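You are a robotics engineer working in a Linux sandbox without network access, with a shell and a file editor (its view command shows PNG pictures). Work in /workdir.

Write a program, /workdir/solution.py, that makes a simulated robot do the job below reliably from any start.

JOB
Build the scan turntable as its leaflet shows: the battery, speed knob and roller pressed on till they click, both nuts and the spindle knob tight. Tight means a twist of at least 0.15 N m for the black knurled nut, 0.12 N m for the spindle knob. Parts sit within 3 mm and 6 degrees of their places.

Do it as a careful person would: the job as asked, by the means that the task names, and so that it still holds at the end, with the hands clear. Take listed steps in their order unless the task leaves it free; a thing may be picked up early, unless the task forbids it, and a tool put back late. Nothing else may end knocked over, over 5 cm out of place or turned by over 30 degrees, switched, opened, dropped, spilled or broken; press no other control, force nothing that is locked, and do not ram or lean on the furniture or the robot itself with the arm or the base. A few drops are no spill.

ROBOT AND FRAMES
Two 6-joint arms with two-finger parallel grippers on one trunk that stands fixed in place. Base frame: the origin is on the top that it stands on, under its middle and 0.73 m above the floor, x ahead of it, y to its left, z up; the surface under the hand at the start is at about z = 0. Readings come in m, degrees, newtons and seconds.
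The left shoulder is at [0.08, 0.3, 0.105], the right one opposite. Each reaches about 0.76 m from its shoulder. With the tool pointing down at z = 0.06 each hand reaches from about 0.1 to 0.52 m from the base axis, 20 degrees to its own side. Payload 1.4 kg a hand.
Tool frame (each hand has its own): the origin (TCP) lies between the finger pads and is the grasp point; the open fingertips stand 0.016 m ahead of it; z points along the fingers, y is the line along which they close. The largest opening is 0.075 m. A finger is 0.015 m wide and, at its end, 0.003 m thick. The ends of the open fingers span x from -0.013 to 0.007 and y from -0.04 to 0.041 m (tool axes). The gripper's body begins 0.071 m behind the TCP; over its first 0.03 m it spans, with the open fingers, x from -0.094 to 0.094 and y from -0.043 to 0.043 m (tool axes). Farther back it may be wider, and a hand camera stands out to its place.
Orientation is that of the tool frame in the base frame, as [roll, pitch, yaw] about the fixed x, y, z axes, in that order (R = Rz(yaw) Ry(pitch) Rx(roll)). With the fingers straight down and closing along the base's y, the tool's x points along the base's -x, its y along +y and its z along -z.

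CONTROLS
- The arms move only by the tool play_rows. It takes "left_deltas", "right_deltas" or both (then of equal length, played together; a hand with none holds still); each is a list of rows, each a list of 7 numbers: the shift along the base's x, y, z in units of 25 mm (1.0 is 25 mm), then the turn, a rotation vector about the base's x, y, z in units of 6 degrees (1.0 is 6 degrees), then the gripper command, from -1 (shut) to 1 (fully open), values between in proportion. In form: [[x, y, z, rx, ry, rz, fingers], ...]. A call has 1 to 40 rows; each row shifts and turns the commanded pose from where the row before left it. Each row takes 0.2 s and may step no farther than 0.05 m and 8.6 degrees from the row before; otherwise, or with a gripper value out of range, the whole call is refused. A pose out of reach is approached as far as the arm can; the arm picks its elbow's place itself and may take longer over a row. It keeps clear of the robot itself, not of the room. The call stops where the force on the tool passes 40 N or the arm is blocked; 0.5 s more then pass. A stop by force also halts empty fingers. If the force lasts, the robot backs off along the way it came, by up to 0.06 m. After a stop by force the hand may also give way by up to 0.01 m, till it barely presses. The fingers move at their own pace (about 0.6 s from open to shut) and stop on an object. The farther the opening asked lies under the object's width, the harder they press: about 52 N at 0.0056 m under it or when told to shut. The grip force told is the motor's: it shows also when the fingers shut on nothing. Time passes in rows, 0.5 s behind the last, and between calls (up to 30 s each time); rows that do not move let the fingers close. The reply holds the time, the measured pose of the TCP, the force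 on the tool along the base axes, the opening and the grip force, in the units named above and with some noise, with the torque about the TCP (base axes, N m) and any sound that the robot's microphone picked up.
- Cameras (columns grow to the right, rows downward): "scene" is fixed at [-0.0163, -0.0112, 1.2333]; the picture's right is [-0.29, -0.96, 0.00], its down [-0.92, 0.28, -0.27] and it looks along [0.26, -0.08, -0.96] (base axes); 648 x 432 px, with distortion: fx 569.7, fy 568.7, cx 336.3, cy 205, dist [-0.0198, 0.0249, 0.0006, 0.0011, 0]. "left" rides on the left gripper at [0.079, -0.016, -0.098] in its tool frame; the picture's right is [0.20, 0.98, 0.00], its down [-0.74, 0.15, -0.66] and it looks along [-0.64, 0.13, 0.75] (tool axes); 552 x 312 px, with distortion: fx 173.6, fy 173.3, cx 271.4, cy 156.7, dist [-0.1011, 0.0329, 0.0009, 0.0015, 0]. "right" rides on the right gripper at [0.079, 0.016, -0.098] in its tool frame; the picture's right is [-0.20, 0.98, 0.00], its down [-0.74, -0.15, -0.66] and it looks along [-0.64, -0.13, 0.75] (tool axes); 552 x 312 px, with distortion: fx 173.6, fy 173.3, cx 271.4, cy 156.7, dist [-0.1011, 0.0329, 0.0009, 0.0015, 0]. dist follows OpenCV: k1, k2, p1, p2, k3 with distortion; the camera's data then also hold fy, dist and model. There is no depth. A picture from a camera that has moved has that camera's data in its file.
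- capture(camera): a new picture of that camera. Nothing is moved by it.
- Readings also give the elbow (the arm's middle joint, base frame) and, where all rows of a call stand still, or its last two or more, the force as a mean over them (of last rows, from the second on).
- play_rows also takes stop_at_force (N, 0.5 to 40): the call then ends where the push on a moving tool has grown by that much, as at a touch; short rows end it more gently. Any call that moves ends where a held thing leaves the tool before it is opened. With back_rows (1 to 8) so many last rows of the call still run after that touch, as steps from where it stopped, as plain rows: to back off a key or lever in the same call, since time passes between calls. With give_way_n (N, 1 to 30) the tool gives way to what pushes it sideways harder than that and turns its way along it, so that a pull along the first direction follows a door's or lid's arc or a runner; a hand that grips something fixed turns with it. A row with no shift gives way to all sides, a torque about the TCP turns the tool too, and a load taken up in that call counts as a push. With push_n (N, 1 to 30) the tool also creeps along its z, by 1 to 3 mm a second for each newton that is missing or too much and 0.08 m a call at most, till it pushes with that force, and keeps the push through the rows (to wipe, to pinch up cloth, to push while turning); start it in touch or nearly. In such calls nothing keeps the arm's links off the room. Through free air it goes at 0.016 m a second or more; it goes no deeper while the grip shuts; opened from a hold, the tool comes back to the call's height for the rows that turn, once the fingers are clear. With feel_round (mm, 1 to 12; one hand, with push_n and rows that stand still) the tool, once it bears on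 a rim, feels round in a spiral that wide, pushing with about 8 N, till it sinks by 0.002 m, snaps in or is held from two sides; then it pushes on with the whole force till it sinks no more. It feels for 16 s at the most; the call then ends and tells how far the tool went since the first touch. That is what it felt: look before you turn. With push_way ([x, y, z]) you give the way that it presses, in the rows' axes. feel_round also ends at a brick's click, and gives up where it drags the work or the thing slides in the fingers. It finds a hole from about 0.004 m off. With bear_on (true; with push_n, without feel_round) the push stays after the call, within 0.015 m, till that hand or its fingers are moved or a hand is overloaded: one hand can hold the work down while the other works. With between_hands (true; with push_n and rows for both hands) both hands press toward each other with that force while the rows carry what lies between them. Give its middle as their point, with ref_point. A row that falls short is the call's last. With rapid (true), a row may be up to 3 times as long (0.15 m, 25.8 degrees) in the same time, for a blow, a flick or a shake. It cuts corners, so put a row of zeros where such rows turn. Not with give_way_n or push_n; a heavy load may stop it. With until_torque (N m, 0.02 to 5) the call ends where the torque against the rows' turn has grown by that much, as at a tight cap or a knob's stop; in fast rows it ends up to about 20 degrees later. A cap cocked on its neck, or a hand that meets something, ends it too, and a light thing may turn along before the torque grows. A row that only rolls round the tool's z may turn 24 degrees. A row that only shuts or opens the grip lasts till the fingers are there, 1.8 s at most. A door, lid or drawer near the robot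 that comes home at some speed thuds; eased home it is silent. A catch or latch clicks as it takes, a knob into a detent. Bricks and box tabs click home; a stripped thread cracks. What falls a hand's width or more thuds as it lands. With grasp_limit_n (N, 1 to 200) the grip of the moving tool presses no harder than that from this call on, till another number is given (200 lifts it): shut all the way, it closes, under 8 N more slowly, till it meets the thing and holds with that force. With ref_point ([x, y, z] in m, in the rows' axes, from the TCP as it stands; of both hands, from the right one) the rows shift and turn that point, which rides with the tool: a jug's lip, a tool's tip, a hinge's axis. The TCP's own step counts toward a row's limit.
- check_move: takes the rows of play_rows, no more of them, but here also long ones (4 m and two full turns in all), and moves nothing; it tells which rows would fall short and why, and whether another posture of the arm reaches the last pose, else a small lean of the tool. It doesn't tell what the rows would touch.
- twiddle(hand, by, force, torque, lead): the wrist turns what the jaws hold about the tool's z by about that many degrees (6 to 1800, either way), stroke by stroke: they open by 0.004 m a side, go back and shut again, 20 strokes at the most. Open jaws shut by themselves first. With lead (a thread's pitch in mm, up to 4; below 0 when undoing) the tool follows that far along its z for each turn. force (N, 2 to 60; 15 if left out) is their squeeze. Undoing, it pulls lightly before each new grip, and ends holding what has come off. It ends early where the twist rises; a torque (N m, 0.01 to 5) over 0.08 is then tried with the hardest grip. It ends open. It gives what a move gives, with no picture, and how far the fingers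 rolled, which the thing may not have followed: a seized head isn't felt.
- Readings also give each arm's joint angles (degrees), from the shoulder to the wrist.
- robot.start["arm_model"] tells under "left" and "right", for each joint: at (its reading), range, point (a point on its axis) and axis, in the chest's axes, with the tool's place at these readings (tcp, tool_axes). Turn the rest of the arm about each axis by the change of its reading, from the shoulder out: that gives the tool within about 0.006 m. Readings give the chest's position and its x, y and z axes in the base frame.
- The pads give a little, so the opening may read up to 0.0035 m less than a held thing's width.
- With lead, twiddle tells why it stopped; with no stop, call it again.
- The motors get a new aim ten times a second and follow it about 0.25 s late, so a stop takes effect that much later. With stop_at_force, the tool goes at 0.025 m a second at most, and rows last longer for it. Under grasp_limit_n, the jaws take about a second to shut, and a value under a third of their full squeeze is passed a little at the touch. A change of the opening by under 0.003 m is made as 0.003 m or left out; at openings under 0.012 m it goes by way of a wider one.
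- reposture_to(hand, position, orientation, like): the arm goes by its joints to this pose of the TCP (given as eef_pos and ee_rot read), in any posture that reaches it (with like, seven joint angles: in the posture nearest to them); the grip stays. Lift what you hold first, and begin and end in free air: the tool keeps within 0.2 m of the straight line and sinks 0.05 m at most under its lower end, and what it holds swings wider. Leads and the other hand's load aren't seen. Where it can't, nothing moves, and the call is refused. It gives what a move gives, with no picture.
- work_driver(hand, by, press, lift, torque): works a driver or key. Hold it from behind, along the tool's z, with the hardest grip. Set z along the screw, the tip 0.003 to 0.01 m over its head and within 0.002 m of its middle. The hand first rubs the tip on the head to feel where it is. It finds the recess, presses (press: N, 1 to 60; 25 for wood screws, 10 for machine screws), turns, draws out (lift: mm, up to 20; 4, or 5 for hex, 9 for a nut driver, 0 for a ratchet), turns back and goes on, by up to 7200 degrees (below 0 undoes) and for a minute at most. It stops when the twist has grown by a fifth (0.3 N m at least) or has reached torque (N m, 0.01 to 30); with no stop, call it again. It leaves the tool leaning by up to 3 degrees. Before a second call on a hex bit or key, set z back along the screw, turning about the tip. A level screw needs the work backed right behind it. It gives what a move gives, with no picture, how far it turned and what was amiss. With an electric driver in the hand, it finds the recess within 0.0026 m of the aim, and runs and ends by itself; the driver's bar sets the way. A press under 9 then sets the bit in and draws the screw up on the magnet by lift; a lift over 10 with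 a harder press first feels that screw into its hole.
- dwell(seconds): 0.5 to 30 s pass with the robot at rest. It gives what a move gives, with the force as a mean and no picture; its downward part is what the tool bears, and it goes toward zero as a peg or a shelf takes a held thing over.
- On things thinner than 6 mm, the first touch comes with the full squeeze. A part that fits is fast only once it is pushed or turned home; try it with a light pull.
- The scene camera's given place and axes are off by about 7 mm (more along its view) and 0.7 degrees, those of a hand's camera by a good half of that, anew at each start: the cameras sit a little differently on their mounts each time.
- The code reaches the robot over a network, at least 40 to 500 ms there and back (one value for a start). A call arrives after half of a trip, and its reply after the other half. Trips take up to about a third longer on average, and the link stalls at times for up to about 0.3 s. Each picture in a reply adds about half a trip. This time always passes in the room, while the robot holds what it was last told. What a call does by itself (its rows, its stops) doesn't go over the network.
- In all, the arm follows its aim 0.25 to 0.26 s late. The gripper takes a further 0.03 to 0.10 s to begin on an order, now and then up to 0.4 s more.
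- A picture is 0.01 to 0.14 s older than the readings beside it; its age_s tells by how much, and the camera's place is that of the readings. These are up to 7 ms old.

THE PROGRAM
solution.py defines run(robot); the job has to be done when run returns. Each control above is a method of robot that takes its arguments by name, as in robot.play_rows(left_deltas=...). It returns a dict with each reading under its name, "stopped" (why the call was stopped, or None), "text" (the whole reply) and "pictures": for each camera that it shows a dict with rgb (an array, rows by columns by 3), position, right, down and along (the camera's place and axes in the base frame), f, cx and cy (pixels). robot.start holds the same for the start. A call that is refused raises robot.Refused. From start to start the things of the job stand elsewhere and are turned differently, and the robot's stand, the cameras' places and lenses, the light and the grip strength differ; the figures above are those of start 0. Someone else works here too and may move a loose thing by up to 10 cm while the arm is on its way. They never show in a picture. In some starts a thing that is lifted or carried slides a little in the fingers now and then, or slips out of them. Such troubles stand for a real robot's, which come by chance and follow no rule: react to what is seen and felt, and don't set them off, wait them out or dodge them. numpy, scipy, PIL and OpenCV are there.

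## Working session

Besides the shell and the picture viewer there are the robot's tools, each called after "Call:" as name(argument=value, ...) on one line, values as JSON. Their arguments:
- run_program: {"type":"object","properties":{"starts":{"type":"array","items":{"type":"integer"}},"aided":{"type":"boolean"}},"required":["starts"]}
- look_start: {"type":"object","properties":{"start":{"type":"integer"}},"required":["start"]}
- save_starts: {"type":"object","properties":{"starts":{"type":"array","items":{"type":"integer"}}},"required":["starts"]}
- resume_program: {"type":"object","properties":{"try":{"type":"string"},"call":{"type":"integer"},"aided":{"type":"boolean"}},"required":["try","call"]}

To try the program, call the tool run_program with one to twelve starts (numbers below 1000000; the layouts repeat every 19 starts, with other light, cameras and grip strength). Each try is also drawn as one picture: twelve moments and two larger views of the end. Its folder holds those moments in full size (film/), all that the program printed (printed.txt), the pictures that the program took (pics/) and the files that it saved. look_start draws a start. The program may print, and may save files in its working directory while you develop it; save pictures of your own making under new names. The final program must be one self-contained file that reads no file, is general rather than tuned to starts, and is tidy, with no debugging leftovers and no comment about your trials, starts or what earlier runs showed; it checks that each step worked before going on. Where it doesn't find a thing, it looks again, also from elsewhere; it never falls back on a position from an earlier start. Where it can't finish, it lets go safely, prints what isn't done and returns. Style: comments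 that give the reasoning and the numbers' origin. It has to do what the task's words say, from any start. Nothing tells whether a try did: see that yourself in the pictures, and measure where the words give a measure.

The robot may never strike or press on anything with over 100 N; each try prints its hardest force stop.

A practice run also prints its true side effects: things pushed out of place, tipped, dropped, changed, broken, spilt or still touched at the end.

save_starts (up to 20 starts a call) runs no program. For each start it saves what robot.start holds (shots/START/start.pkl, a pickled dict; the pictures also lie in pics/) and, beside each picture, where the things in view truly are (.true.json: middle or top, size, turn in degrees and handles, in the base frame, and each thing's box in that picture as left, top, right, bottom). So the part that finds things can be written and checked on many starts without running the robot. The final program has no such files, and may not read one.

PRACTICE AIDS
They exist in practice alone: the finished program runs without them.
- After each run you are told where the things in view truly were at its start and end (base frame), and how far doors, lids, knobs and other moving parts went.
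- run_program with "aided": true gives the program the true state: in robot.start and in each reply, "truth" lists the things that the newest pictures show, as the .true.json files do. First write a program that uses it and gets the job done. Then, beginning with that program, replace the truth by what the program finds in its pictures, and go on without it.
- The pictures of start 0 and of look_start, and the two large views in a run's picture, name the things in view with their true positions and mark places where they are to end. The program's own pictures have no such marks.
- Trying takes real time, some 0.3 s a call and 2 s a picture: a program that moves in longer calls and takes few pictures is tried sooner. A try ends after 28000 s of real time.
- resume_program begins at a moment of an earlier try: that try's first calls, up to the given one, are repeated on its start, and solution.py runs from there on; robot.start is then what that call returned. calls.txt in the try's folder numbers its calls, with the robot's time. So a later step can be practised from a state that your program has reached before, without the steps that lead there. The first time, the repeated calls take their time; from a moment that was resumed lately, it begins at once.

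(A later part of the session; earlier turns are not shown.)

```bash
cd /workdir/dev; cat src/h_table.py; cat src/i_plan.py
```

```text
# ---------------------------------------------------------------------------
# What is known of the table.
# ---------------------------------------------------------------------------

MAST = Shape([Cylinder(radius, 0, top, 'dark') for radius, top in ((54, 15), (40, 70), (26, 150))], pitch=9)
LEAFLET = Shape([Box((306, 433), 0, 3, 'white', sign=-1)], pitch=6)
LEANING = pose(0 * UP, about(1, -59 * DEG)) @ pose([0.153, 0, 0])  # A leaflet, from the middle of its foot.
SMALL_PARTS = [kind for kind in KINDS if kind.radius < 0.017]  # From above they look much alike.
SURE = 1.0  # A sighting is worth more than this once a hand's camera has made out its edges.


def find_base(scan, shape):
    """The pose of the base (of this shape, with what is fitted to it), if the view shows it.  Only its
    rings and pins tell one end from the other: 0.76 or more of the edges match, against under 0.5."""
    ahead = lambda p: (p[..., 0] > 0.1) & (p[..., 0] < 0.65) & (np.abs(p[..., 1]) < 0.55)
    doubt = spread([4 * MM, 4 * MM, 8 * MM], [0.7 * DEG, 0.7 * DEG, 4 * DEG])
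    fits = [search_fit(scan.view, shape, seen.pose @ standing(0, 0, half), doubt) for half in (0, np.pi)
            for seen in likeliest(scan.search(BASE, standing(0, 0, np.arange(0, 180, 10) * DEG), ahead, 128, 0.25))[:3]]
    best = max(fits, key=lambda fit: fit.match, default=None)
    note('find_base', fits=[(f.match, f.pose) for f in fits])  # DEV
    return levelled(best.pose) if best and best.match > 0.55 else None


def find_leaflets(view, base):
    """The room that the leaflets take, in strips: ours stands behind the base, the neighbour's to its left."""
    strips, guess = [], standing(base[0, 3] + 0.14, base[1, 3])
    for doubt in spread([0.03, 0.05, MM], [0.1 * DEG, DEG, 2 * DEG]), spread([4 * MM, 0.04, MM], [0.1 * DEG, DEG, DEG]):
        fit = max((search_fit(view, LEAFLET, guess @ LEANING, doubt) for _ in range(3)), key=lambda f: f.match)
        # One that is not made out is given more room.
        place, spare = (fit.pose, 6) if fit.match > 0.5 else (guess @ LEANING, 30)
        strips += [carry(place, block((x, x + 10), (-216 - spare, 216 + spare), (-3, spare))) for x in range(-153, 153, 10)]
        guess = place @ inverse(LEANING) @ pose([0, 0.67, 0])
    return strips


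def find_rack(scan, base):
    """The wooden rack's outline, as a flat piece; it is 15 mm thick."""
    rows, columns = np.nonzero(ndimage.binary_opening(length((scan.tones - TONES['wood']) * TONE_WEIGHTS) < 0.55, iterations=2))
    points = scan.view.on_plane(np.c_[columns, rows], 15 * MM) if len(rows) else np.zeros((0, 3))
    points = points[(np.abs(points[:, 0] - 0.35) < 0.3) & (np.abs(points[:, 1] - base[1, 3]) < 0.45)]
    if len(points) < 100:
        return []
    points = points[length(points - np.median(points, 0)) < 0.11]
    corners = cv2.boxPoints(cv2.minAreaRect(points[:, :2].astype(np.float32)))
    return [np.array([[*corner, z] for corner in corners for z in (0, 15 * MM)])]


class Table:
    """The base's pose, what is fitted to it (in its frame), the loose things, and what stands fixed."""

    def __init__(self, arms):
        self.arms, self.base = arms, None
        self.fitted, self.loose = [Thing(BASE, np.eye(4))], []
        self.fixtures, self.rack, self.clutter = MAST.pieces, [], []
        self.overview = None  # The scan of the scene camera's last picture.
        self.mistakes = []    # Sightings that a closer look did not bear out.

    @property
    def build(self):
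        return Thing(Assembly(self.fitted), self.base)

    def chart(self, view):
        """Finds the fixtures in a picture of the scene camera.  The wall is where the mat ends."""
        self.fixtures = MAST.pieces + find_leaflets(view, self.base)
        scan = self.scan(view)
        wall = view.on_plane(np.argwhere(ndimage.binary_opening(scan.mat, iterations=4))[::20, ::-1])[:, 0].max()
        self.fixtures.append(block((max(wall, self.base[0, 3] + 0.25) / MM, 900), (-900, 900), (0, 600)))
        self.rack = find_rack(scan, self.base)

    def scan(self, view, with_build=False):
        """A scan in which the robot and the fixtures are left out, and mostly the build too."""
        robot = [piece for arm in self.arms for piece in arm.pieces(arm is not view.arm)]
        return Scan(view, self.fixtures + self.rack + robot + ([] if with_build else self.build.pieces))

    def terrain(self, arm, extra=()):
        """All that is in this arm's way, with the other arm as a column where it is parked.  Beyond
        our share of the table the neighbour's things are not told apart."""
        y = 300 if arm.side == 'right' else -300
        others = [block((10, 110), (y - 50, y + 50), (0, 450)), block((150, 700), (self.base[1, 3] / MM + 560, 900), (0, 90))]
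        things = [piece for thing in [self.build] + self.loose for piece in thing.pieces]
        return Terrain(self.fixtures + self.rack + self.clutter + things + others + list(extra))

    def is_ours(self, points):
        return (points[..., 0] > 0.02) & (points[..., 0] < 0.72) & (np.abs(points[..., 1] - self.base[1, 3]) < 0.56)

    def needed(self, kind):
        return sum(step.kind is kind for step in STEPS) - sum(thing.shape is kind for thing in self.fitted)

    def foreign(self, place):
        """A malus for what lies well beyond the yellow line, 0.35 m left of the base, where the neighbour's things are."""
        return 4 * np.clip(place[1, 3] - self.base[1, 3] - 0.38, 0, 0.1)

    def trusts(self, thing):
        return thing.worth > 0.6 and not (thing.shape in SMALL_PARTS and self.foreign(thing.pose))

    def parts(self, kind):
        """The loose things that are taken for the parts of this kind, the likeliest first."""
        alike = [thing for thing in self.loose if thing.shape is kind and thing.worth > 0.2]
        return sorted(alike, key=lambda thing: (not self.trusts(thing), -thing.worth))[:self.needed(kind)]

    def take_in(self, scan, wanted):
        """Where `wanted` holds, forgets the things that are gone and searches by colour for the kinds
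        that are not yet accounted for.  Gives the new sightings."""
        self.loose = [thing for thing in self.loose if not (wanted(thing.pose[:3, 3]) and scan.is_bare(thing))]
        kinds = [kind for kind in KINDS if self.needed(kind)
                 > sum(part.worth > SURE and self.trusts(part) for part in self.parts(kind))]
        new = []
        for seen in likeliest([seen for kind in kinds for seen in scan.search(kind, kind.upright, wanted)]):
            mistaken = sum(old.shape is seen.shape and overlap(old, seen) for old in self.mistakes)
            seen.worth = max(0.01, seen.quality - 0.3 * mistaken - self.foreign(seen.pose))
            rivals = [thing for thing in self.loose if overlap(thing, seen)]
            if all(thing.worth < seen.worth for thing in rivals) and not overlap(seen, Thing(BASE, self.base)):
                self.loose = [thing for thing in self.loose if thing not in rivals] + [seen]
                new.append(seen)
        return new

    def take_stock(self, view):
        """Brings all that is loose up to date from a picture of the scene camera."""
        self.overview = self.scan(view)
        self.take_in(self.overview, self.is_ours)
        self.clutter = [piece for piece in self.overview.strangers(self.loose) if self.is_ours(piece.mean(0))]
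        note('stock', cam=view.pose, loose=[(t.shape, t.pose, t.worth) for t in self.loose], clutter=[c.mean(0) for c in self.clutter])  # DEV

    def identify(self, scan, thing):
        """Tells by its edges and colours in a hand's picture what a thing is, and just where.  The right
        kind has 0.6 to 0.95 of its edges matched."""
        view, others, options = scan.view, self.around(thing), []
        if len(view.edge_marks(thing.shape, thing.pose, others)[0]) < 0.5 * len(thing.edges(view.eye)):
            return
        for kind in SMALL_PARTS if thing.shape in SMALL_PARTS else [thing.shape]:
            doubt = spread(np.array([5, 5, 1.5]) * MM, np.array([0.3, 0.3, 0.01 if kind.period == 15 else 9]) * DEG)
            guess = levelled(thing.pose) if thing.pose[2, 3] < 7 * MM else thing.pose
            # Prints and shadows have edges too, so the place that the colours suggest is tried as well.
            fits = [search_fit(view, kind, guess, doubt, others)]
            fits += [Fit(view, kind, guess, doubt, others, start=seen.pose) for seen in scan.match(kind, guess, 12)]
            for fit in fits:
                colour = max([-0.5] + [seen.quality for seen in scan.match(kind, fit.pose, 2)])
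                options.append((fit.match + colour + 0.1 * (kind is thing.shape), kind, fit))
        score, kind, fit = max(options, key=lambda option: option[0])
        note('ident', was=thing.shape, worth=thing.worth, kind=kind, score=score, match=fit.match, pose=fit.pose, guess=thing.pose, cam=view.pose, tool=view.arm.tool, w=view.arm.opening)  # DEV
        if min(fit.match, score - 0.15) > 0.58:
            thing.shape, thing.pose, thing.doubt = kind, fit.pose, fit.doubt
            thing.worth = SURE + fit.match - self.foreign(fit.pose)
            self.loose = [other for other in self.loose if other is thing or not overlap(other, thing)]
            self.clutter = [piece for piece in self.clutter if length(piece.mean(0) - fit.pose[:3, 3]) > kind.radius + 0.02]
        else:
            thing.worth = 0.0
            self.mistakes.append(copy.copy(thing))

    def examine(self, view, centre):
        """Brings the things around a point up to date from a hand's picture: colours propose, edges confirm."""
        scan = self.scan(view)
        wanted = lambda points: (length(points[..., :2] - centre[:2]) < 0.12) & self.is_ours(points)
        for thing in [thing for thing in self.loose if wanted(thing.pose[:3, 3])]:
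            self.identify(scan, thing)
        for thing in self.take_in(scan, wanted):
            self.identify(scan, thing)

    def blind_spots(self):
        """The points of the table at which the overview shows neither the mat nor a known thing, amid most others first."""
        view, terrain = self.overview.view, self.terrain(self.arms[0])
        points = np.array([[x, self.base[1, 3] + y, 0] for x in np.arange(0.06, 0.57, 0.03) for y in np.arange(-0.42, 0.43, 0.03)])
        mat = sample(grown(self.overview.mat, 4).astype(np.uint8), view.project(points))
        points = points[~(view.shows(view.project(points)) & (mat > 0)) & [terrain.is_bare(point, 0.02) for point in points]]
        return sorted(points, key=lambda point: -np.sum(length(points - point) < 0.08))

    def hiding_places(self, kind):
        """Where to look for a part till one is found: at all that has not been made out, and where the
        overview is blind.  Only then will one do that lies near the neighbour's things; else look all over."""
        unsure = [thing for thing in self.parts(kind) + self.loose if thing.worth < SURE]
        near = [thing.pose[:3, 3] for thing in unsure if not self.trusts(thing)] + [piece.mean(0) for piece in self.clutter]
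        near += self.blind_spots() + [piece.mean(0) for piece in self.rack] + [thing.pose[:3, 3] for thing in unsure]
        grid = [np.array([x, self.base[1, 3] + y, 0]) for x in (0.08, 0.22, 0.36, 0.5) for y in np.arange(-0.45, 0.5, 0.15)]
        visited = []
        for places, will_do in (([place for place in near if not self.foreign(pose(place))], self.trusts),
                                (near + grid, lambda part: part.worth > 0.6)):
            for place in places:
                if any(map(will_do, self.parts(kind))):
                    return
                if all(length((place - other)[:2]) > 0.09 for other in visited):
                    visited.append(place)
                    yield place * [1, 1, 0]

    def bare_spots(self, terrain, kind, near):
        """Spots between the robot and the leaflet where a part can stand well clear of all else, nearest first."""
        spots = [np.array([x, y, 0]) for x in np.arange(0.18, 0.47, 0.035) for y in np.arange(-0.42, 0.3, 0.035)]
        spots = [spot for spot in spots if spot[1] < self.base[1, 3] + 0.3 and terrain.is_bare(spot, kind.radius + 0.018)
                 and all(length((spot - arm.link.points[0])[:2]) > 0.17 for arm in self.arms)
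                 and self.overview.is_bare(Thing(kind, pose(spot)), 0.9)]
        return sorted(spots, key=lambda spot: length(spot - near))

    def around(self, part):
        """The things that may hide some of a part."""
        return [self.build] + [other for other in self.loose if other is not part
                               and length(other.pose[:3, 3] - part.pose[:3, 3]) < other.shape.radius + 0.1]

    def host(self, step):
        return next(thing for thing in self.fitted if thing.shape is (step.host or BASE))

    def place(self, step, turn=0.0):
        """Pose of the step's part in the base's frame, once it is fitted."""
        return levelled(self.host(step).pose @ standing(*step.at, turn), step.seat)

    def sight_base(self, view, step, part):
        """The base's pose as this view shows it, with `part` in front; brings the step's host up to date.
        This pose shares the calibration's errors with all else in the view, so they drop out."""
        build = self.build
        away = self.base[:3, 3] - view.eye
        fit = Fit(view, build.shape, self.base, spread(1.5 * MM, 0.4 * DEG, arm=away), [part])
        if fit.count < 100:  # So little of it tells nothing.
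            return self.base
        if fit.match < 0.6:  # The base may have been pushed.
            doubt = spread(1 * MM, 0.3 * DEG, arm=away) + spread([6 * MM, 6 * MM, 0], [0, 0, 3 * DEG])
            fit = max(fit, search_fit(view, build.shape, self.base, doubt, [part]), key=lambda f: f.match)
        note('base', cam=view.pose, tool=view.arm.tool, w=view.arm.opening, pose=fit.pose, match=fit.match, count=fit.count, fitted=[(t.shape, t.pose) for t in self.fitted], part=(part.shape, part.pose))  # DEV
        if fit.match < (0.35 if length(gap(fit.pose, self.base)[:3]) < 5 * MM else 0.65):
            raise Setback('the base is not where it was')
        self.base = levelled(fit.pose)
        if step.host:
            # A host has some play in its seat, and the platter may turn.
            host = self.host(step)
            others = [part] + [Thing(t.shape, fit.pose @ t.pose) for t in self.fitted if t is not host]
            doubt = spread([0.4 * MM, 0.4 * MM, 0.2 * MM], [0.1 * DEG, 0.1 * DEG, (4 if step.host is PLATTER else 1) * DEG])
            seen = Fit(view, host.shape, fit.pose @ host.pose, doubt, others)
            if seen.match > 0.45:
                host.pose = levelled(inverse(fit.pose) @ seen.pose, host.pose[2, 3])
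        return fit.pose


# ---------------------------------------------------------------------------
# Choosing the arm and the grip.  A grip is a yaw and a tilt of the tool in the part's frame; the
# tilt is about the line along which the fingers close, and lets the arm reach farther.
# ---------------------------------------------------------------------------

YAWS = np.arange(0, 360, 15)
TILTS = np.array([-30, -20, -10, 0, 6, 12, 18, 24, 30, 36, 45, 54])
TIP_BALLS = 40   # So many of the hand's balls fill the fingers' ends.
SPARE = 18 * MM  # The fingers come down this much wider open than a part is.


def grip_pose(kind, yaw, tilt):
    rotation = about(2, yaw * DEG) @ about(1, -tilt * DEG) @ TOOL_DOWN
    return pose(kind.level * UP - rotation @ PINCH, rotation)


def headroom(kind, place):
    """The rise from a grip that brings the fingertips 12 mm above the part."""
    return carry(place, kind.hull)[:, 2].max() - carry(place, kind.level * UP[None])[0, 2] + 17 * MM


def tool_costs(arm, terrain, tools, opening, rise, leeway=0.0):
    """How awkward each pose of the tool is; infinite where it, or the pose `rise` above it, won't do.
    A pose that was chosen before is given some `leeway`, for what a closer look has shifted."""
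    low, high = arm.link.inverse(tools), arm.link.inverse(raised(tools, rise))
    room = np.minimum(arm.link.room(low), arm.link.room(high))
    slack = 1000 * leeway * DEG
    fine, costs = room > 3 * DEG - slack, np.full(room.shape, np.inf)
    if fine.any():
        clear = arm.clearances(terrain, low[fine], min(opening, WIDEST))
        tips, rest = clear[:, :TIP_BALLS].min(1), clear[:, TIP_BALLS:].min(1)
        lean, bend = np.pi - lean_of(tools[fine]), arm.bend(high[fine])
        # The elbow should be neither nearly straight nor near 140 degrees, where the arm meets itself.
        cost = (np.exp(-tips / (3 * MM)) + 3 * np.exp(-rest / (6 * MM)) + 2 * np.exp(-room[fine] / (8 * DEG))
                + ((lean - 10 * DEG) / (22 * DEG)) ** 2 + np.exp((low[fine][:, 2] - 138 * DEG) / (5 * DEG))
                + 0.5 * np.exp((STRAIGHT - bend) / (10 * DEG)))
        costs[fine] = np.where((tips > -1 * MM - leeway) & (rest > 3 * MM - leeway) & (bend > 25 * DEG - 3 * slack), cost, np.inf)
    return costs


def grip_costs(arm, terrain, kind, place, rise=None, spare=SPARE):
    """Costs of all grips (by tilt and yaw) on a part at this place."""
    tools = place @ grip_pose(kind, *np.meshgrid(YAWS, TILTS))
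    return tool_costs(arm, terrain, tools, max(kind.grips.values()) + spare, rise or headroom(kind, place))


def place_costs(arm, terrain, step, place):
    costs = grip_costs(arm, terrain, step.kind, place, step.top - step.seat + 13 * MM, 8 * MM)
    if step.finish == 'screw':
        # A thread takes few strokes only if the hand has room to turn both ways.
        fine = np.isfinite(costs)
        strokes = sum(np.logical_and.accumulate([np.roll(fine, way * i, 1) for i in range(1, 6)]).sum(0) for way in (-1, 1))
        costs = np.where(strokes >= 3, costs + 8 / np.maximum(strokes, 1), np.inf)
    return costs


def carry_costs(kind, here, there):
    """Costs of taking a part between two places, by its turn on the way, the tilt and the grip's yaw."""
    allowed = np.where(np.isin(YAWS, list(kind.grips)), 0, np.inf)
    return np.array([here + allowed + np.roll(there, -i, 1) for i in range(len(YAWS))])


class Move:
    """Taking a part by a grip and turning it by `turn`: to its place, or to a `spot` on the table
    from which a better grip or the other arm can take it there."""

    def __init__(self, arm, part, costs, spot=None, extra=0.0):
        self.arm, self.part, self.spot, self.costs = arm, part, spot, costs + extra
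        self.choose()

    def choose(self):
        turn_index, *self.index = np.unravel_index(np.argmin(self.costs), self.costs.shape)
        tilt, yaw = TILTS[self.index[0]], YAWS[self.index[1]]
        self.cost, self.turn = self.costs.min(), YAWS[turn_index] * DEG
        self.grip, self.width = grip_pose(self.part.shape, yaw, tilt), self.part.shape.grips.get(yaw)

    def rule_out(self, other):
        """Drops the grip of another move, which the robot won't make, and doubts those near it."""
        if self.arm is other.arm and self.part is other.part:
            tilt, yaw = other.index
            apart = np.hypot((TILTS[:, None] - TILTS[tilt]) / 12, wrapped(YAWS - YAWS[yaw], 360) / 30)
            self.costs = self.costs + np.where(apart > 0, 0.5 * np.exp(-apart ** 2), np.inf)


def plan_twist(table, arms, step, variety):
    """The arm and the grip with which to go on screwing down a part that has been let go."""
    costs = np.array([place_costs(arm, table.terrain(arm), step, table.base @ table.place(step)) for arm in arms])
    side, tilt, yaw = np.unravel_index(np.argmin(costs + variety * RANDOM.random(costs.shape)), costs.shape)
    return arms[side], grip_pose(step.kind, YAWS[yaw], TILTS[tilt])


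def plan_move(table, arms, step, variety):
    """The best next move for a step.  `variety` adds random costs, so that a retry goes another way."""
    kind, place = step.kind, table.base @ table.place(step)
    parts = [part for part in table.parts(kind) if table.trusts(part)] or table.parts(kind)[:1]
    noise = lambda: variety * RANDOM.random((len(TILTS), len(YAWS))) + variety * RANDOM.random()
    terrains = {arm: table.terrain(arm) for arm in arms}
    ends = {arm: place_costs(arm, terrains[arm], step, place) + noise() for arm in arms}
    picks = {(arm, part): grip_costs(arm, terrains[arm], kind, part.pose) + noise() for arm in arms for part in parts}
    same = np.where(YAWS % kind.period == 0, 0, np.inf)[:, None, None]
    moves = [Move(arm, part, carry_costs(kind, costs, ends[arm]) + same) for (arm, part), costs in picks.items()]
    detour = 2.5  # What setting a part down and taking it again costs by itself.
    if min(move.cost for move in moves) > 2 + detour:
        for spot in table.bare_spots(terrains[arms[0]], kind, place[:3, 3] * [0.7, 0.7, 0])[:40:2]:
            there = {arm: grip_costs(arm, terrains[arm], kind, pose(spot)) for arm in arms}
            onward = np.array([min((carry_costs(kind, np.roll(there[arm], -i, 1), ends[arm]) + same).min() for arm in arms)
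                               for i in range(len(YAWS))])
            moves += [Move(arm, part, carry_costs(kind, costs, there[arm]) + onward[:, None, None], spot, detour)
                      for (arm, part), costs in picks.items()]
    for margin in 10 * MM, 2 * MM:
        left = [copy.copy(move) for move in moves]
        for _ in range(60):
            best = min(left, key=lambda move: move.cost)
            if not np.isfinite(best.cost):
                break
            if best.arm.admits(best.arm.link.inverse(best.part.pose @ best.grip), min(best.width + SPARE, WIDEST), margin):
                return best
            for move in left:
                move.rule_out(best)
            for move in left:
                move.choose()
    raise Setback(f'no grip takes the {kind.name} to its place')
```

```bash
cd /workdir/dev; cat src/j_hand.py
```

```text
# ---------------------------------------------------------------------------
# Holding, inserting and tightening a part.
# ---------------------------------------------------------------------------

class Hold:
    """A part between the fingers; `grip` is its pose in the tool frame.  Against the dark base the
    edges of dark parts mislead, so the grip is measured over the mat, at the part's `origin`."""

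    def __init__(self, arm, part):
        self.arm, self.kind, self.width, self.origin = arm, part.shape, arm.opening, part.pose
        # The fingers have centred the part, and squared it if it has flat sides.
        self.grip = inverse(arm.tool) @ part.pose
        if len(self.kind.grips) < len(YAWS):
            self.grip = self.grip @ standing(0, 0, wrapped(np.arctan2(-self.grip[1, 0], self.grip[1, 1]), np.pi / 2))
        self.grip[1, 3] -= carry(self.grip, self.kind.level * UP[None])[0, 1]

    @property
    def thing(self):
        return Thing(self.kind, self.arm.tool @ self.grip)

    @property
    def load(self):
        return carry(self.grip, self.kind.hull)

    @property
    def lost(self):
        return self.arm.opening < self.width - 4 * MM

    def sight(self, view, others, margin):
        """A fit of the part, and whether it has slid: then it must fit better so, by this margin.
        One view tells a part's lean and its distance too poorly, so these are left as they were."""
        tool, guess = self.arm.tool, self.thing.pose
        doubt = spread(np.array([1.2, 0.4, 0.7]) * MM, np.array([0.4, 0.4, 0.8]) * DEG, tool[:3, :3],
                       guess[:3, 3] - carry(tool, PINCH[None])[0])
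        stayed = Fit(view, self.kind, guess, doubt, others)
        slid = search_fit(view, self.kind, guess, doubt + spread(4 * MM * UP, 0), others) if stayed.match < 0.85 else stayed
        note('held', kind=self.kind, cam=view.pose, tool=tool, w=self.arm.opening, pose=stayed.pose, slid=slid.pose, guess=guess, m0=stayed.match, match=slid.match)  # DEV
        apart = length(np.subtract(*view.project(np.array([slid.pose, stayed.pose])[:, :3, 3])))
        return (slid, True) if slid.match > stayed.match + margin and apart > 1.5 else (stayed, False)

    def measure(self, others):
        """Measures how the part sits in the fingers now; tells whether it was recognised."""
        fit, _ = self.sight(self.arm.look(), others, 0.1)
        self.check()
        if fit.match > 0.3:
            self.grip = inverse(self.arm.tool) @ fit.pose
        return fit.match > 0.3

    def check(self):
        if self.lost:
            raise Setback(f'the {self.kind.name} slipped out')


class Insertion:
    """Brings a held part from above its place into it.

    The fits are tighter than the arm is exact, the pins have flat tops, and friction stops the arm
    from sliding under load.  So the part is set on lightly, and lifted and set on elsewhere if it
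    did not go in.  `errors` are guesses of how far the part truly is from where it is reckoned; each
    miss makes some of them less likely, and the next try goes where most of the rest agree."""

    def __init__(self, table, hold, step, turn):
        self.table, self.hold, self.arm, self.step, self.turn = table, hold, hold.arm, step, turn
        self.drift = np.zeros(3)  # How far the part lands from where it is sent.
        # 4.5 N are enough to be sure of a touch, and 5.5 mm to be sure that the part has gone in.
        self.push = max(4.5 * self.arm.softness(hold.thing.pose[:3, 3]), 5.5 * MM)
        self.arm.sounds = ''
        view = self.arm.look()
        _, self.in_doubt = hold.sight(view, [table.build], 0.2)
        self.sight_seat(view)
        # A single camera is least sure along its line of sight; some guesses are wild ones.
        sight = unit(self.seat[:3, :3].T @ (view.eye - hold.thing.pose[:3, 3]))
        draws = RANDOM.normal(size=(6000, 4)) * RANDOM.choice([1, 1, 1, 2, 3], (6000, 1))
        self.errors = np.array([0.5, 0.5, 0.6]) * MM * draws[:, :3] + 0.9 * MM * draws[:, 3:] * sight
        self.odds = np.full(len(draws), 1 / len(draws))

    def sight_seat(self, view):
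        self.seat = self.table.sight_base(view, self.step, self.hold.thing) @ self.table.place(self.step, self.turn)
        tool = self.tool_for(np.zeros(2), self.step.seat)
        joints = self.arm.link.inverse(np.array([tool, self.tool_for(np.zeros(2), self.step.top + 5 * MM)]))
        if not np.all(self.arm.reaches(joints, 0)) or self.arm.clearances(
                self.table.terrain(self.arm), joints[0], self.arm.opening).min() < -1.5 * MM:
            raise Setback(f'the {self.hold.kind.name} cannot be fitted as it is held')

    def tool_for(self, spot, height, lean=np.zeros(3)):
        """The tool's pose that sets the part's foot this far off the seat's middle and above the table."""
        return self.seat @ pose(np.r_[spot, height - self.step.seat] - self.drift, turn(lean)) @ inverse(self.hold.grip)

    def where(self):
        """The foot's offset from the seat's middle, and its height above the table, as reckoned."""
        return (inverse(self.seat) @ self.hold.thing.pose)[:3, 3] + self.step.seat * UP

    @property
    def height(self):
        return self.where()[2] + self.odds @ self.errors[:, 2]

    @property
    def clicked(self):
        return 'snap' in self.arm.sounds

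    def peck(self, spot, depth, trust):
        """Lifts the part and lowers it at a spot; gives how far from there it came to rest."""
        self.arm.dip(self.tool_for(spot, depth), self.step.top + 8 * MM + max(0.0, self.drift[2]) - depth)
        miss = self.where() - np.r_[spot, depth]
        self.drift = np.clip(self.drift + np.multiply(trust, miss), -15 * MM, 15 * MM)
        note('peck', spot=spot, at=self.where(), h=self.height, F=self.arm.force, up=miss[2], depth=depth, drift=self.drift)  # DEV
        self.hold.check()
        return miss

    def chances(self, spots, play):
        """For each spot and each guess, the chance that the part goes in there."""
        return 0.9 / (1 + (length(spots[..., None, :] + self.errors[:, :2]) / play) ** 4)

    def best_spot(self):
        spots = -RANDOM.choice(self.errors[:, :2], 200, p=self.odds)
        return spots[np.argmax(self.chances(spots, self.step.play + 0.3 * MM) @ self.odds)]

    def missed(self, at):
        """Most misses end on the rim, and so tell the error in height; near ones may wedge a little lower."""
        below = self.step.rim - at[2] - self.errors[:, 2]
        near = 0.6 * self.chances(at[:2], self.step.play + 1 * MM)
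        ending = (1 - near) * np.exp(-0.5 * (below / (0.45 * MM)) ** 2) + 0.3 * near * (np.abs(below - 1.7 * MM) < 1.7 * MM)
        self.odds *= (1 - self.chances(at[:2], self.step.play)) * (ending + 0.02)
        self.odds /= self.odds.sum()

    def rock(self, spot):
        """Wobbles the part under the push, to free it where it has wedged."""
        depth = self.where()[2] - self.push
        ways = [np.array([np.cos(a), np.sin(a)]) for a in np.arange(9) * np.pi / 4]
        tools = [self.tool_for(spot + 1.5 * MM * way, depth, 2 * DEG * np.array([-way[1], way[0], 0])) for way in ways]
        self.arm.slide(*tools, self.tool_for(spot, depth))

    def sink(self, goal):
        """Lowers a part that has gone in to this height."""
        spot, rocks = self.where()[:2], 0
        for _ in range(14):
            if self.arm.held_up - self.drift[2] < 0.6 * self.push:
                self.arm.slide(self.tool_for(spot, self.where()[2] - 1.2 * self.push), step=4 * MM)
            elif self.height > goal + 1.5 * MM and rocks < 3 and not self.clicked:
                self.rock(spot)
                rocks += 1
            else:
                break
            note('sink', at=self.where(), h=self.height, F=self.arm.force, up=self.arm.held_up, rocks=rocks)  # DEV

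    def press(self):
        """Presses till the catch clicks.  The catches take some 16 N; from 28 N on the fingers slide."""
        for force in 15, 20, 24, 28:
            if not self.clicked:
                self.arm.push(self.hold.thing.pose[:3, 3], force)
                note('press', at=self.where(), h=self.height, F=self.arm.force, up=self.arm.held_up, snap=self.clicked)  # DEV
        self.arm.relax()
        return self.clicked

    def finish(self):
        """Takes a part home that has gone in; tells whether it got there.  Fingertips that land beside
        it may hold it up a little, and then it slides home when let go."""
        step = self.step
        if step.finish != 'click':
            self.sink(step.seat)
            return self.height < step.seat + min(0.35 * (step.rim - step.seat), 6 * MM)
        if not self.clicked:
            self.sink(step.seat + 3 * MM)
        return self.clicked or self.press()

    def feel_rim(self):
        """The height that the part is reckoned at when set on well off the middle.  On one side it may slip off."""
        across, rests = 5.5 * MM * (self.seat[:3, :3].T @ self.arm.tool[:3, 1])[:2], []
        for side in 1, -1:
            self.peck(side * across, self.step.rim - self.push, (0.3, 0.3, 0))
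            rests.append(self.where())
        highest = max(rests, key=lambda rest: rest[2])
        self.missed(highest)
        return highest[2]

    def run(self, tries):
        """Tells whether the part went in; if not, it is left in the air."""
        step, jams = self.step, 0
        for _ in range(3):  # In the air, to learn the drift.
            if length(self.peck(np.zeros(2), step.top + 5 * MM, 0.8)) < 3.5 * MM:
                break
        felt = self.feel_rim() if step.lead else 0.0  # So short a way in can only be told from that.
        for _ in range(tries):
            self.peck(self.best_spot(), step.rim - self.push, (0.35, 0.35, 0))
            rest = self.where()
            felt = max(felt, rest[2])
            if not step.lead and 1.2 * MM < step.rim - self.height < 3.5 * MM:
                self.rock(rest[:2])
                note('rock', at=self.where(), h=self.height, F=self.arm.force, up=self.arm.held_up, rocks=0)  # DEV
            entered = rest[2] < felt - 0.55 * step.lead if step.lead else self.height < step.rim - 3.5 * MM
            if not entered and not self.clicked:
                self.missed(rest)
            elif step.finish == 'screw' or self.finish():
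                return True
            else:
                self.missed(rest)
                if (jams := jams + 1) == 2:
                    break
        self.arm.slide(raised(self.arm.sent, self.arm.held_up + step.top + 12 * MM - self.where()[2]))
        return False


class Tightening:
    """Screws down a part that sits on its thread, by strokes about the thread's axis.  The tool
    mostly leans, so the robot's own twiddling, which turns about the tool's axis, would not do."""

    PITCH = 1 * MM
    TIGHT = 0.27  # N m: well over the 0.15 asked for, as friction adds up to 0.1 to the reading.
    PRESS = 8     # N: by its weight alone the base holds only 0.3 N m before it turns along.

    def __init__(self, table, hold, step, turn):
        self.table, self.hold, self.step = table, hold, step
        self.base = table.sight_base(hold.arm.look(), step, hold.thing)
        self.top, self.turned = (inverse(self.base) @ hold.thing.pose)[2, 3], 0.0
        self.use(hold.arm, inverse(hold.grip), turn)

    def use(self, arm, grip, turn=0.0):
        """Lays out the strokes for an arm and a grip."""
        self.arm = self.hold.arm = arm
        self.hold.grip, self.turn, self.drift = inverse(grip), turn, np.zeros(3)
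        self.angles = self.span()
        if len(self.angles) < 7:
            raise Setback(f'there is no room to turn the {self.hold.kind.name}')

    @property
    def place(self):
        """The part's pose on the base, sunk by its turns so far; the threads are 6 to 7 mm long."""
        return levelled(self.table.place(self.step, self.turn), self.top - min(self.PITCH * self.turned / (2 * np.pi), 7 * MM))

    @property
    def axis(self):
        return (self.base @ self.place)[:3, 3]

    @property
    def angle(self):
        return yaw_of(inverse(self.base @ self.place) @ self.hold.thing.pose)

    def tools(self, angles):
        """The tool's poses that turn the part by these angles from how it was set on."""
        return self.base @ self.place @ standing(0, 0, angles) @ inverse(self.hold.grip)

    def sight(self):
        self.base = self.table.sight_base(self.arm.look(), self.step, Thing(self.hold.kind, self.base @ self.place))

    def span(self):
        """The angles of the longest stroke that the arm and the room allow."""
        angles = np.arange(70, -76, -5) * DEG
        fine = np.isfinite(tool_costs(self.arm, self.table.terrain(self.arm), raised(self.tools(angles), self.step.seat - self.top),
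                                      self.hold.width + SPARE, self.top - self.step.seat + 12 * MM, 1 * MM))
        middle = np.argmin(np.abs(angles))
        return angles[middle + 1 - np.logical_and.accumulate(fine[middle::-1]).sum():
                      middle + np.logical_and.accumulate(fine[middle:]).sum()]

    def wring(self, angles, pace, **options):
        """Presses the part down and turns it through these angles; tells whether the twist ended that."""
        arm, start = self.arm, self.angle
        arm.push(self.axis, self.PRESS)
        stop = arm.attempt(arm.pressing(arm.link.inverse(self.tools(angles)), self.axis, self.PRESS), pace, **options)
        self.turned += max(0.0, start - self.angle)
        note('stroke', stop=stop, T=arm.torque[2], F=arm.force, reached=self.angle, at=(inverse(self.base @ self.table.place(self.step)) @ self.hold.thing.pose)[:3, 3], w=arm.opening)  # DEV
        if stop and 'torque' not in stop:
            raise Setback(stop)
        return bool(stop)

    def stroke(self):
        """Tells whether the part got tight.  A stop by the twist slackens the arm, so the twist is then
        measured at rest, 7 degrees farther on; it grows by 0.012 N m a degree."""
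        for _ in range(6):
            ahead = self.angles[:-1][self.angles[:-1] < self.angle - 2 * DEG]
            if not len(ahead) or not self.wring(ahead, 0.8, until_torque=0.3):
                break
            self.wring(np.full(4, self.angle - 7 * DEG), 0.3)
            if self.arm.torque[2] > self.TIGHT:
                return True
        return False

    def take_anew(self, look):
        """Lets go, turns the hand back and grips again; tells whether the part was there."""
        arm, hold, here = self.arm, self.hold, self.angle
        arm.relax()
        arm.span = hold.width + SPARE
        back = np.r_[here, self.angles[self.angles > here][::-1]]
        arm.follow([arm.goal] * 2 + [*arm.link.inverse(raised(self.tools(back), np.linspace(0, 6 * MM, len(back))))], 0.8)
        if look:
            self.sight()
        self.drift = arm.land(self.tools(self.angles[0]), self.drift)
        arm.set_fingers(0)
        return abs(arm.opening - hold.width) < 1.5 * MM

    def run(self):
        """Tells whether the part got tight.  If not, it is not on its thread."""
        holding = self.arm.span == 0
        for count in itertools.count():
            if holding and self.stroke():
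                return True
            if self.turned > 12 * 2 * np.pi or count > 200:  # The threads have about six turns.
                return False
            holding = self.take_anew(count % 5 == 4) or self.take_anew(True)
            if not holding:
                raise Setback(f'the fingers do not close well on the {self.hold.kind.name}')
```

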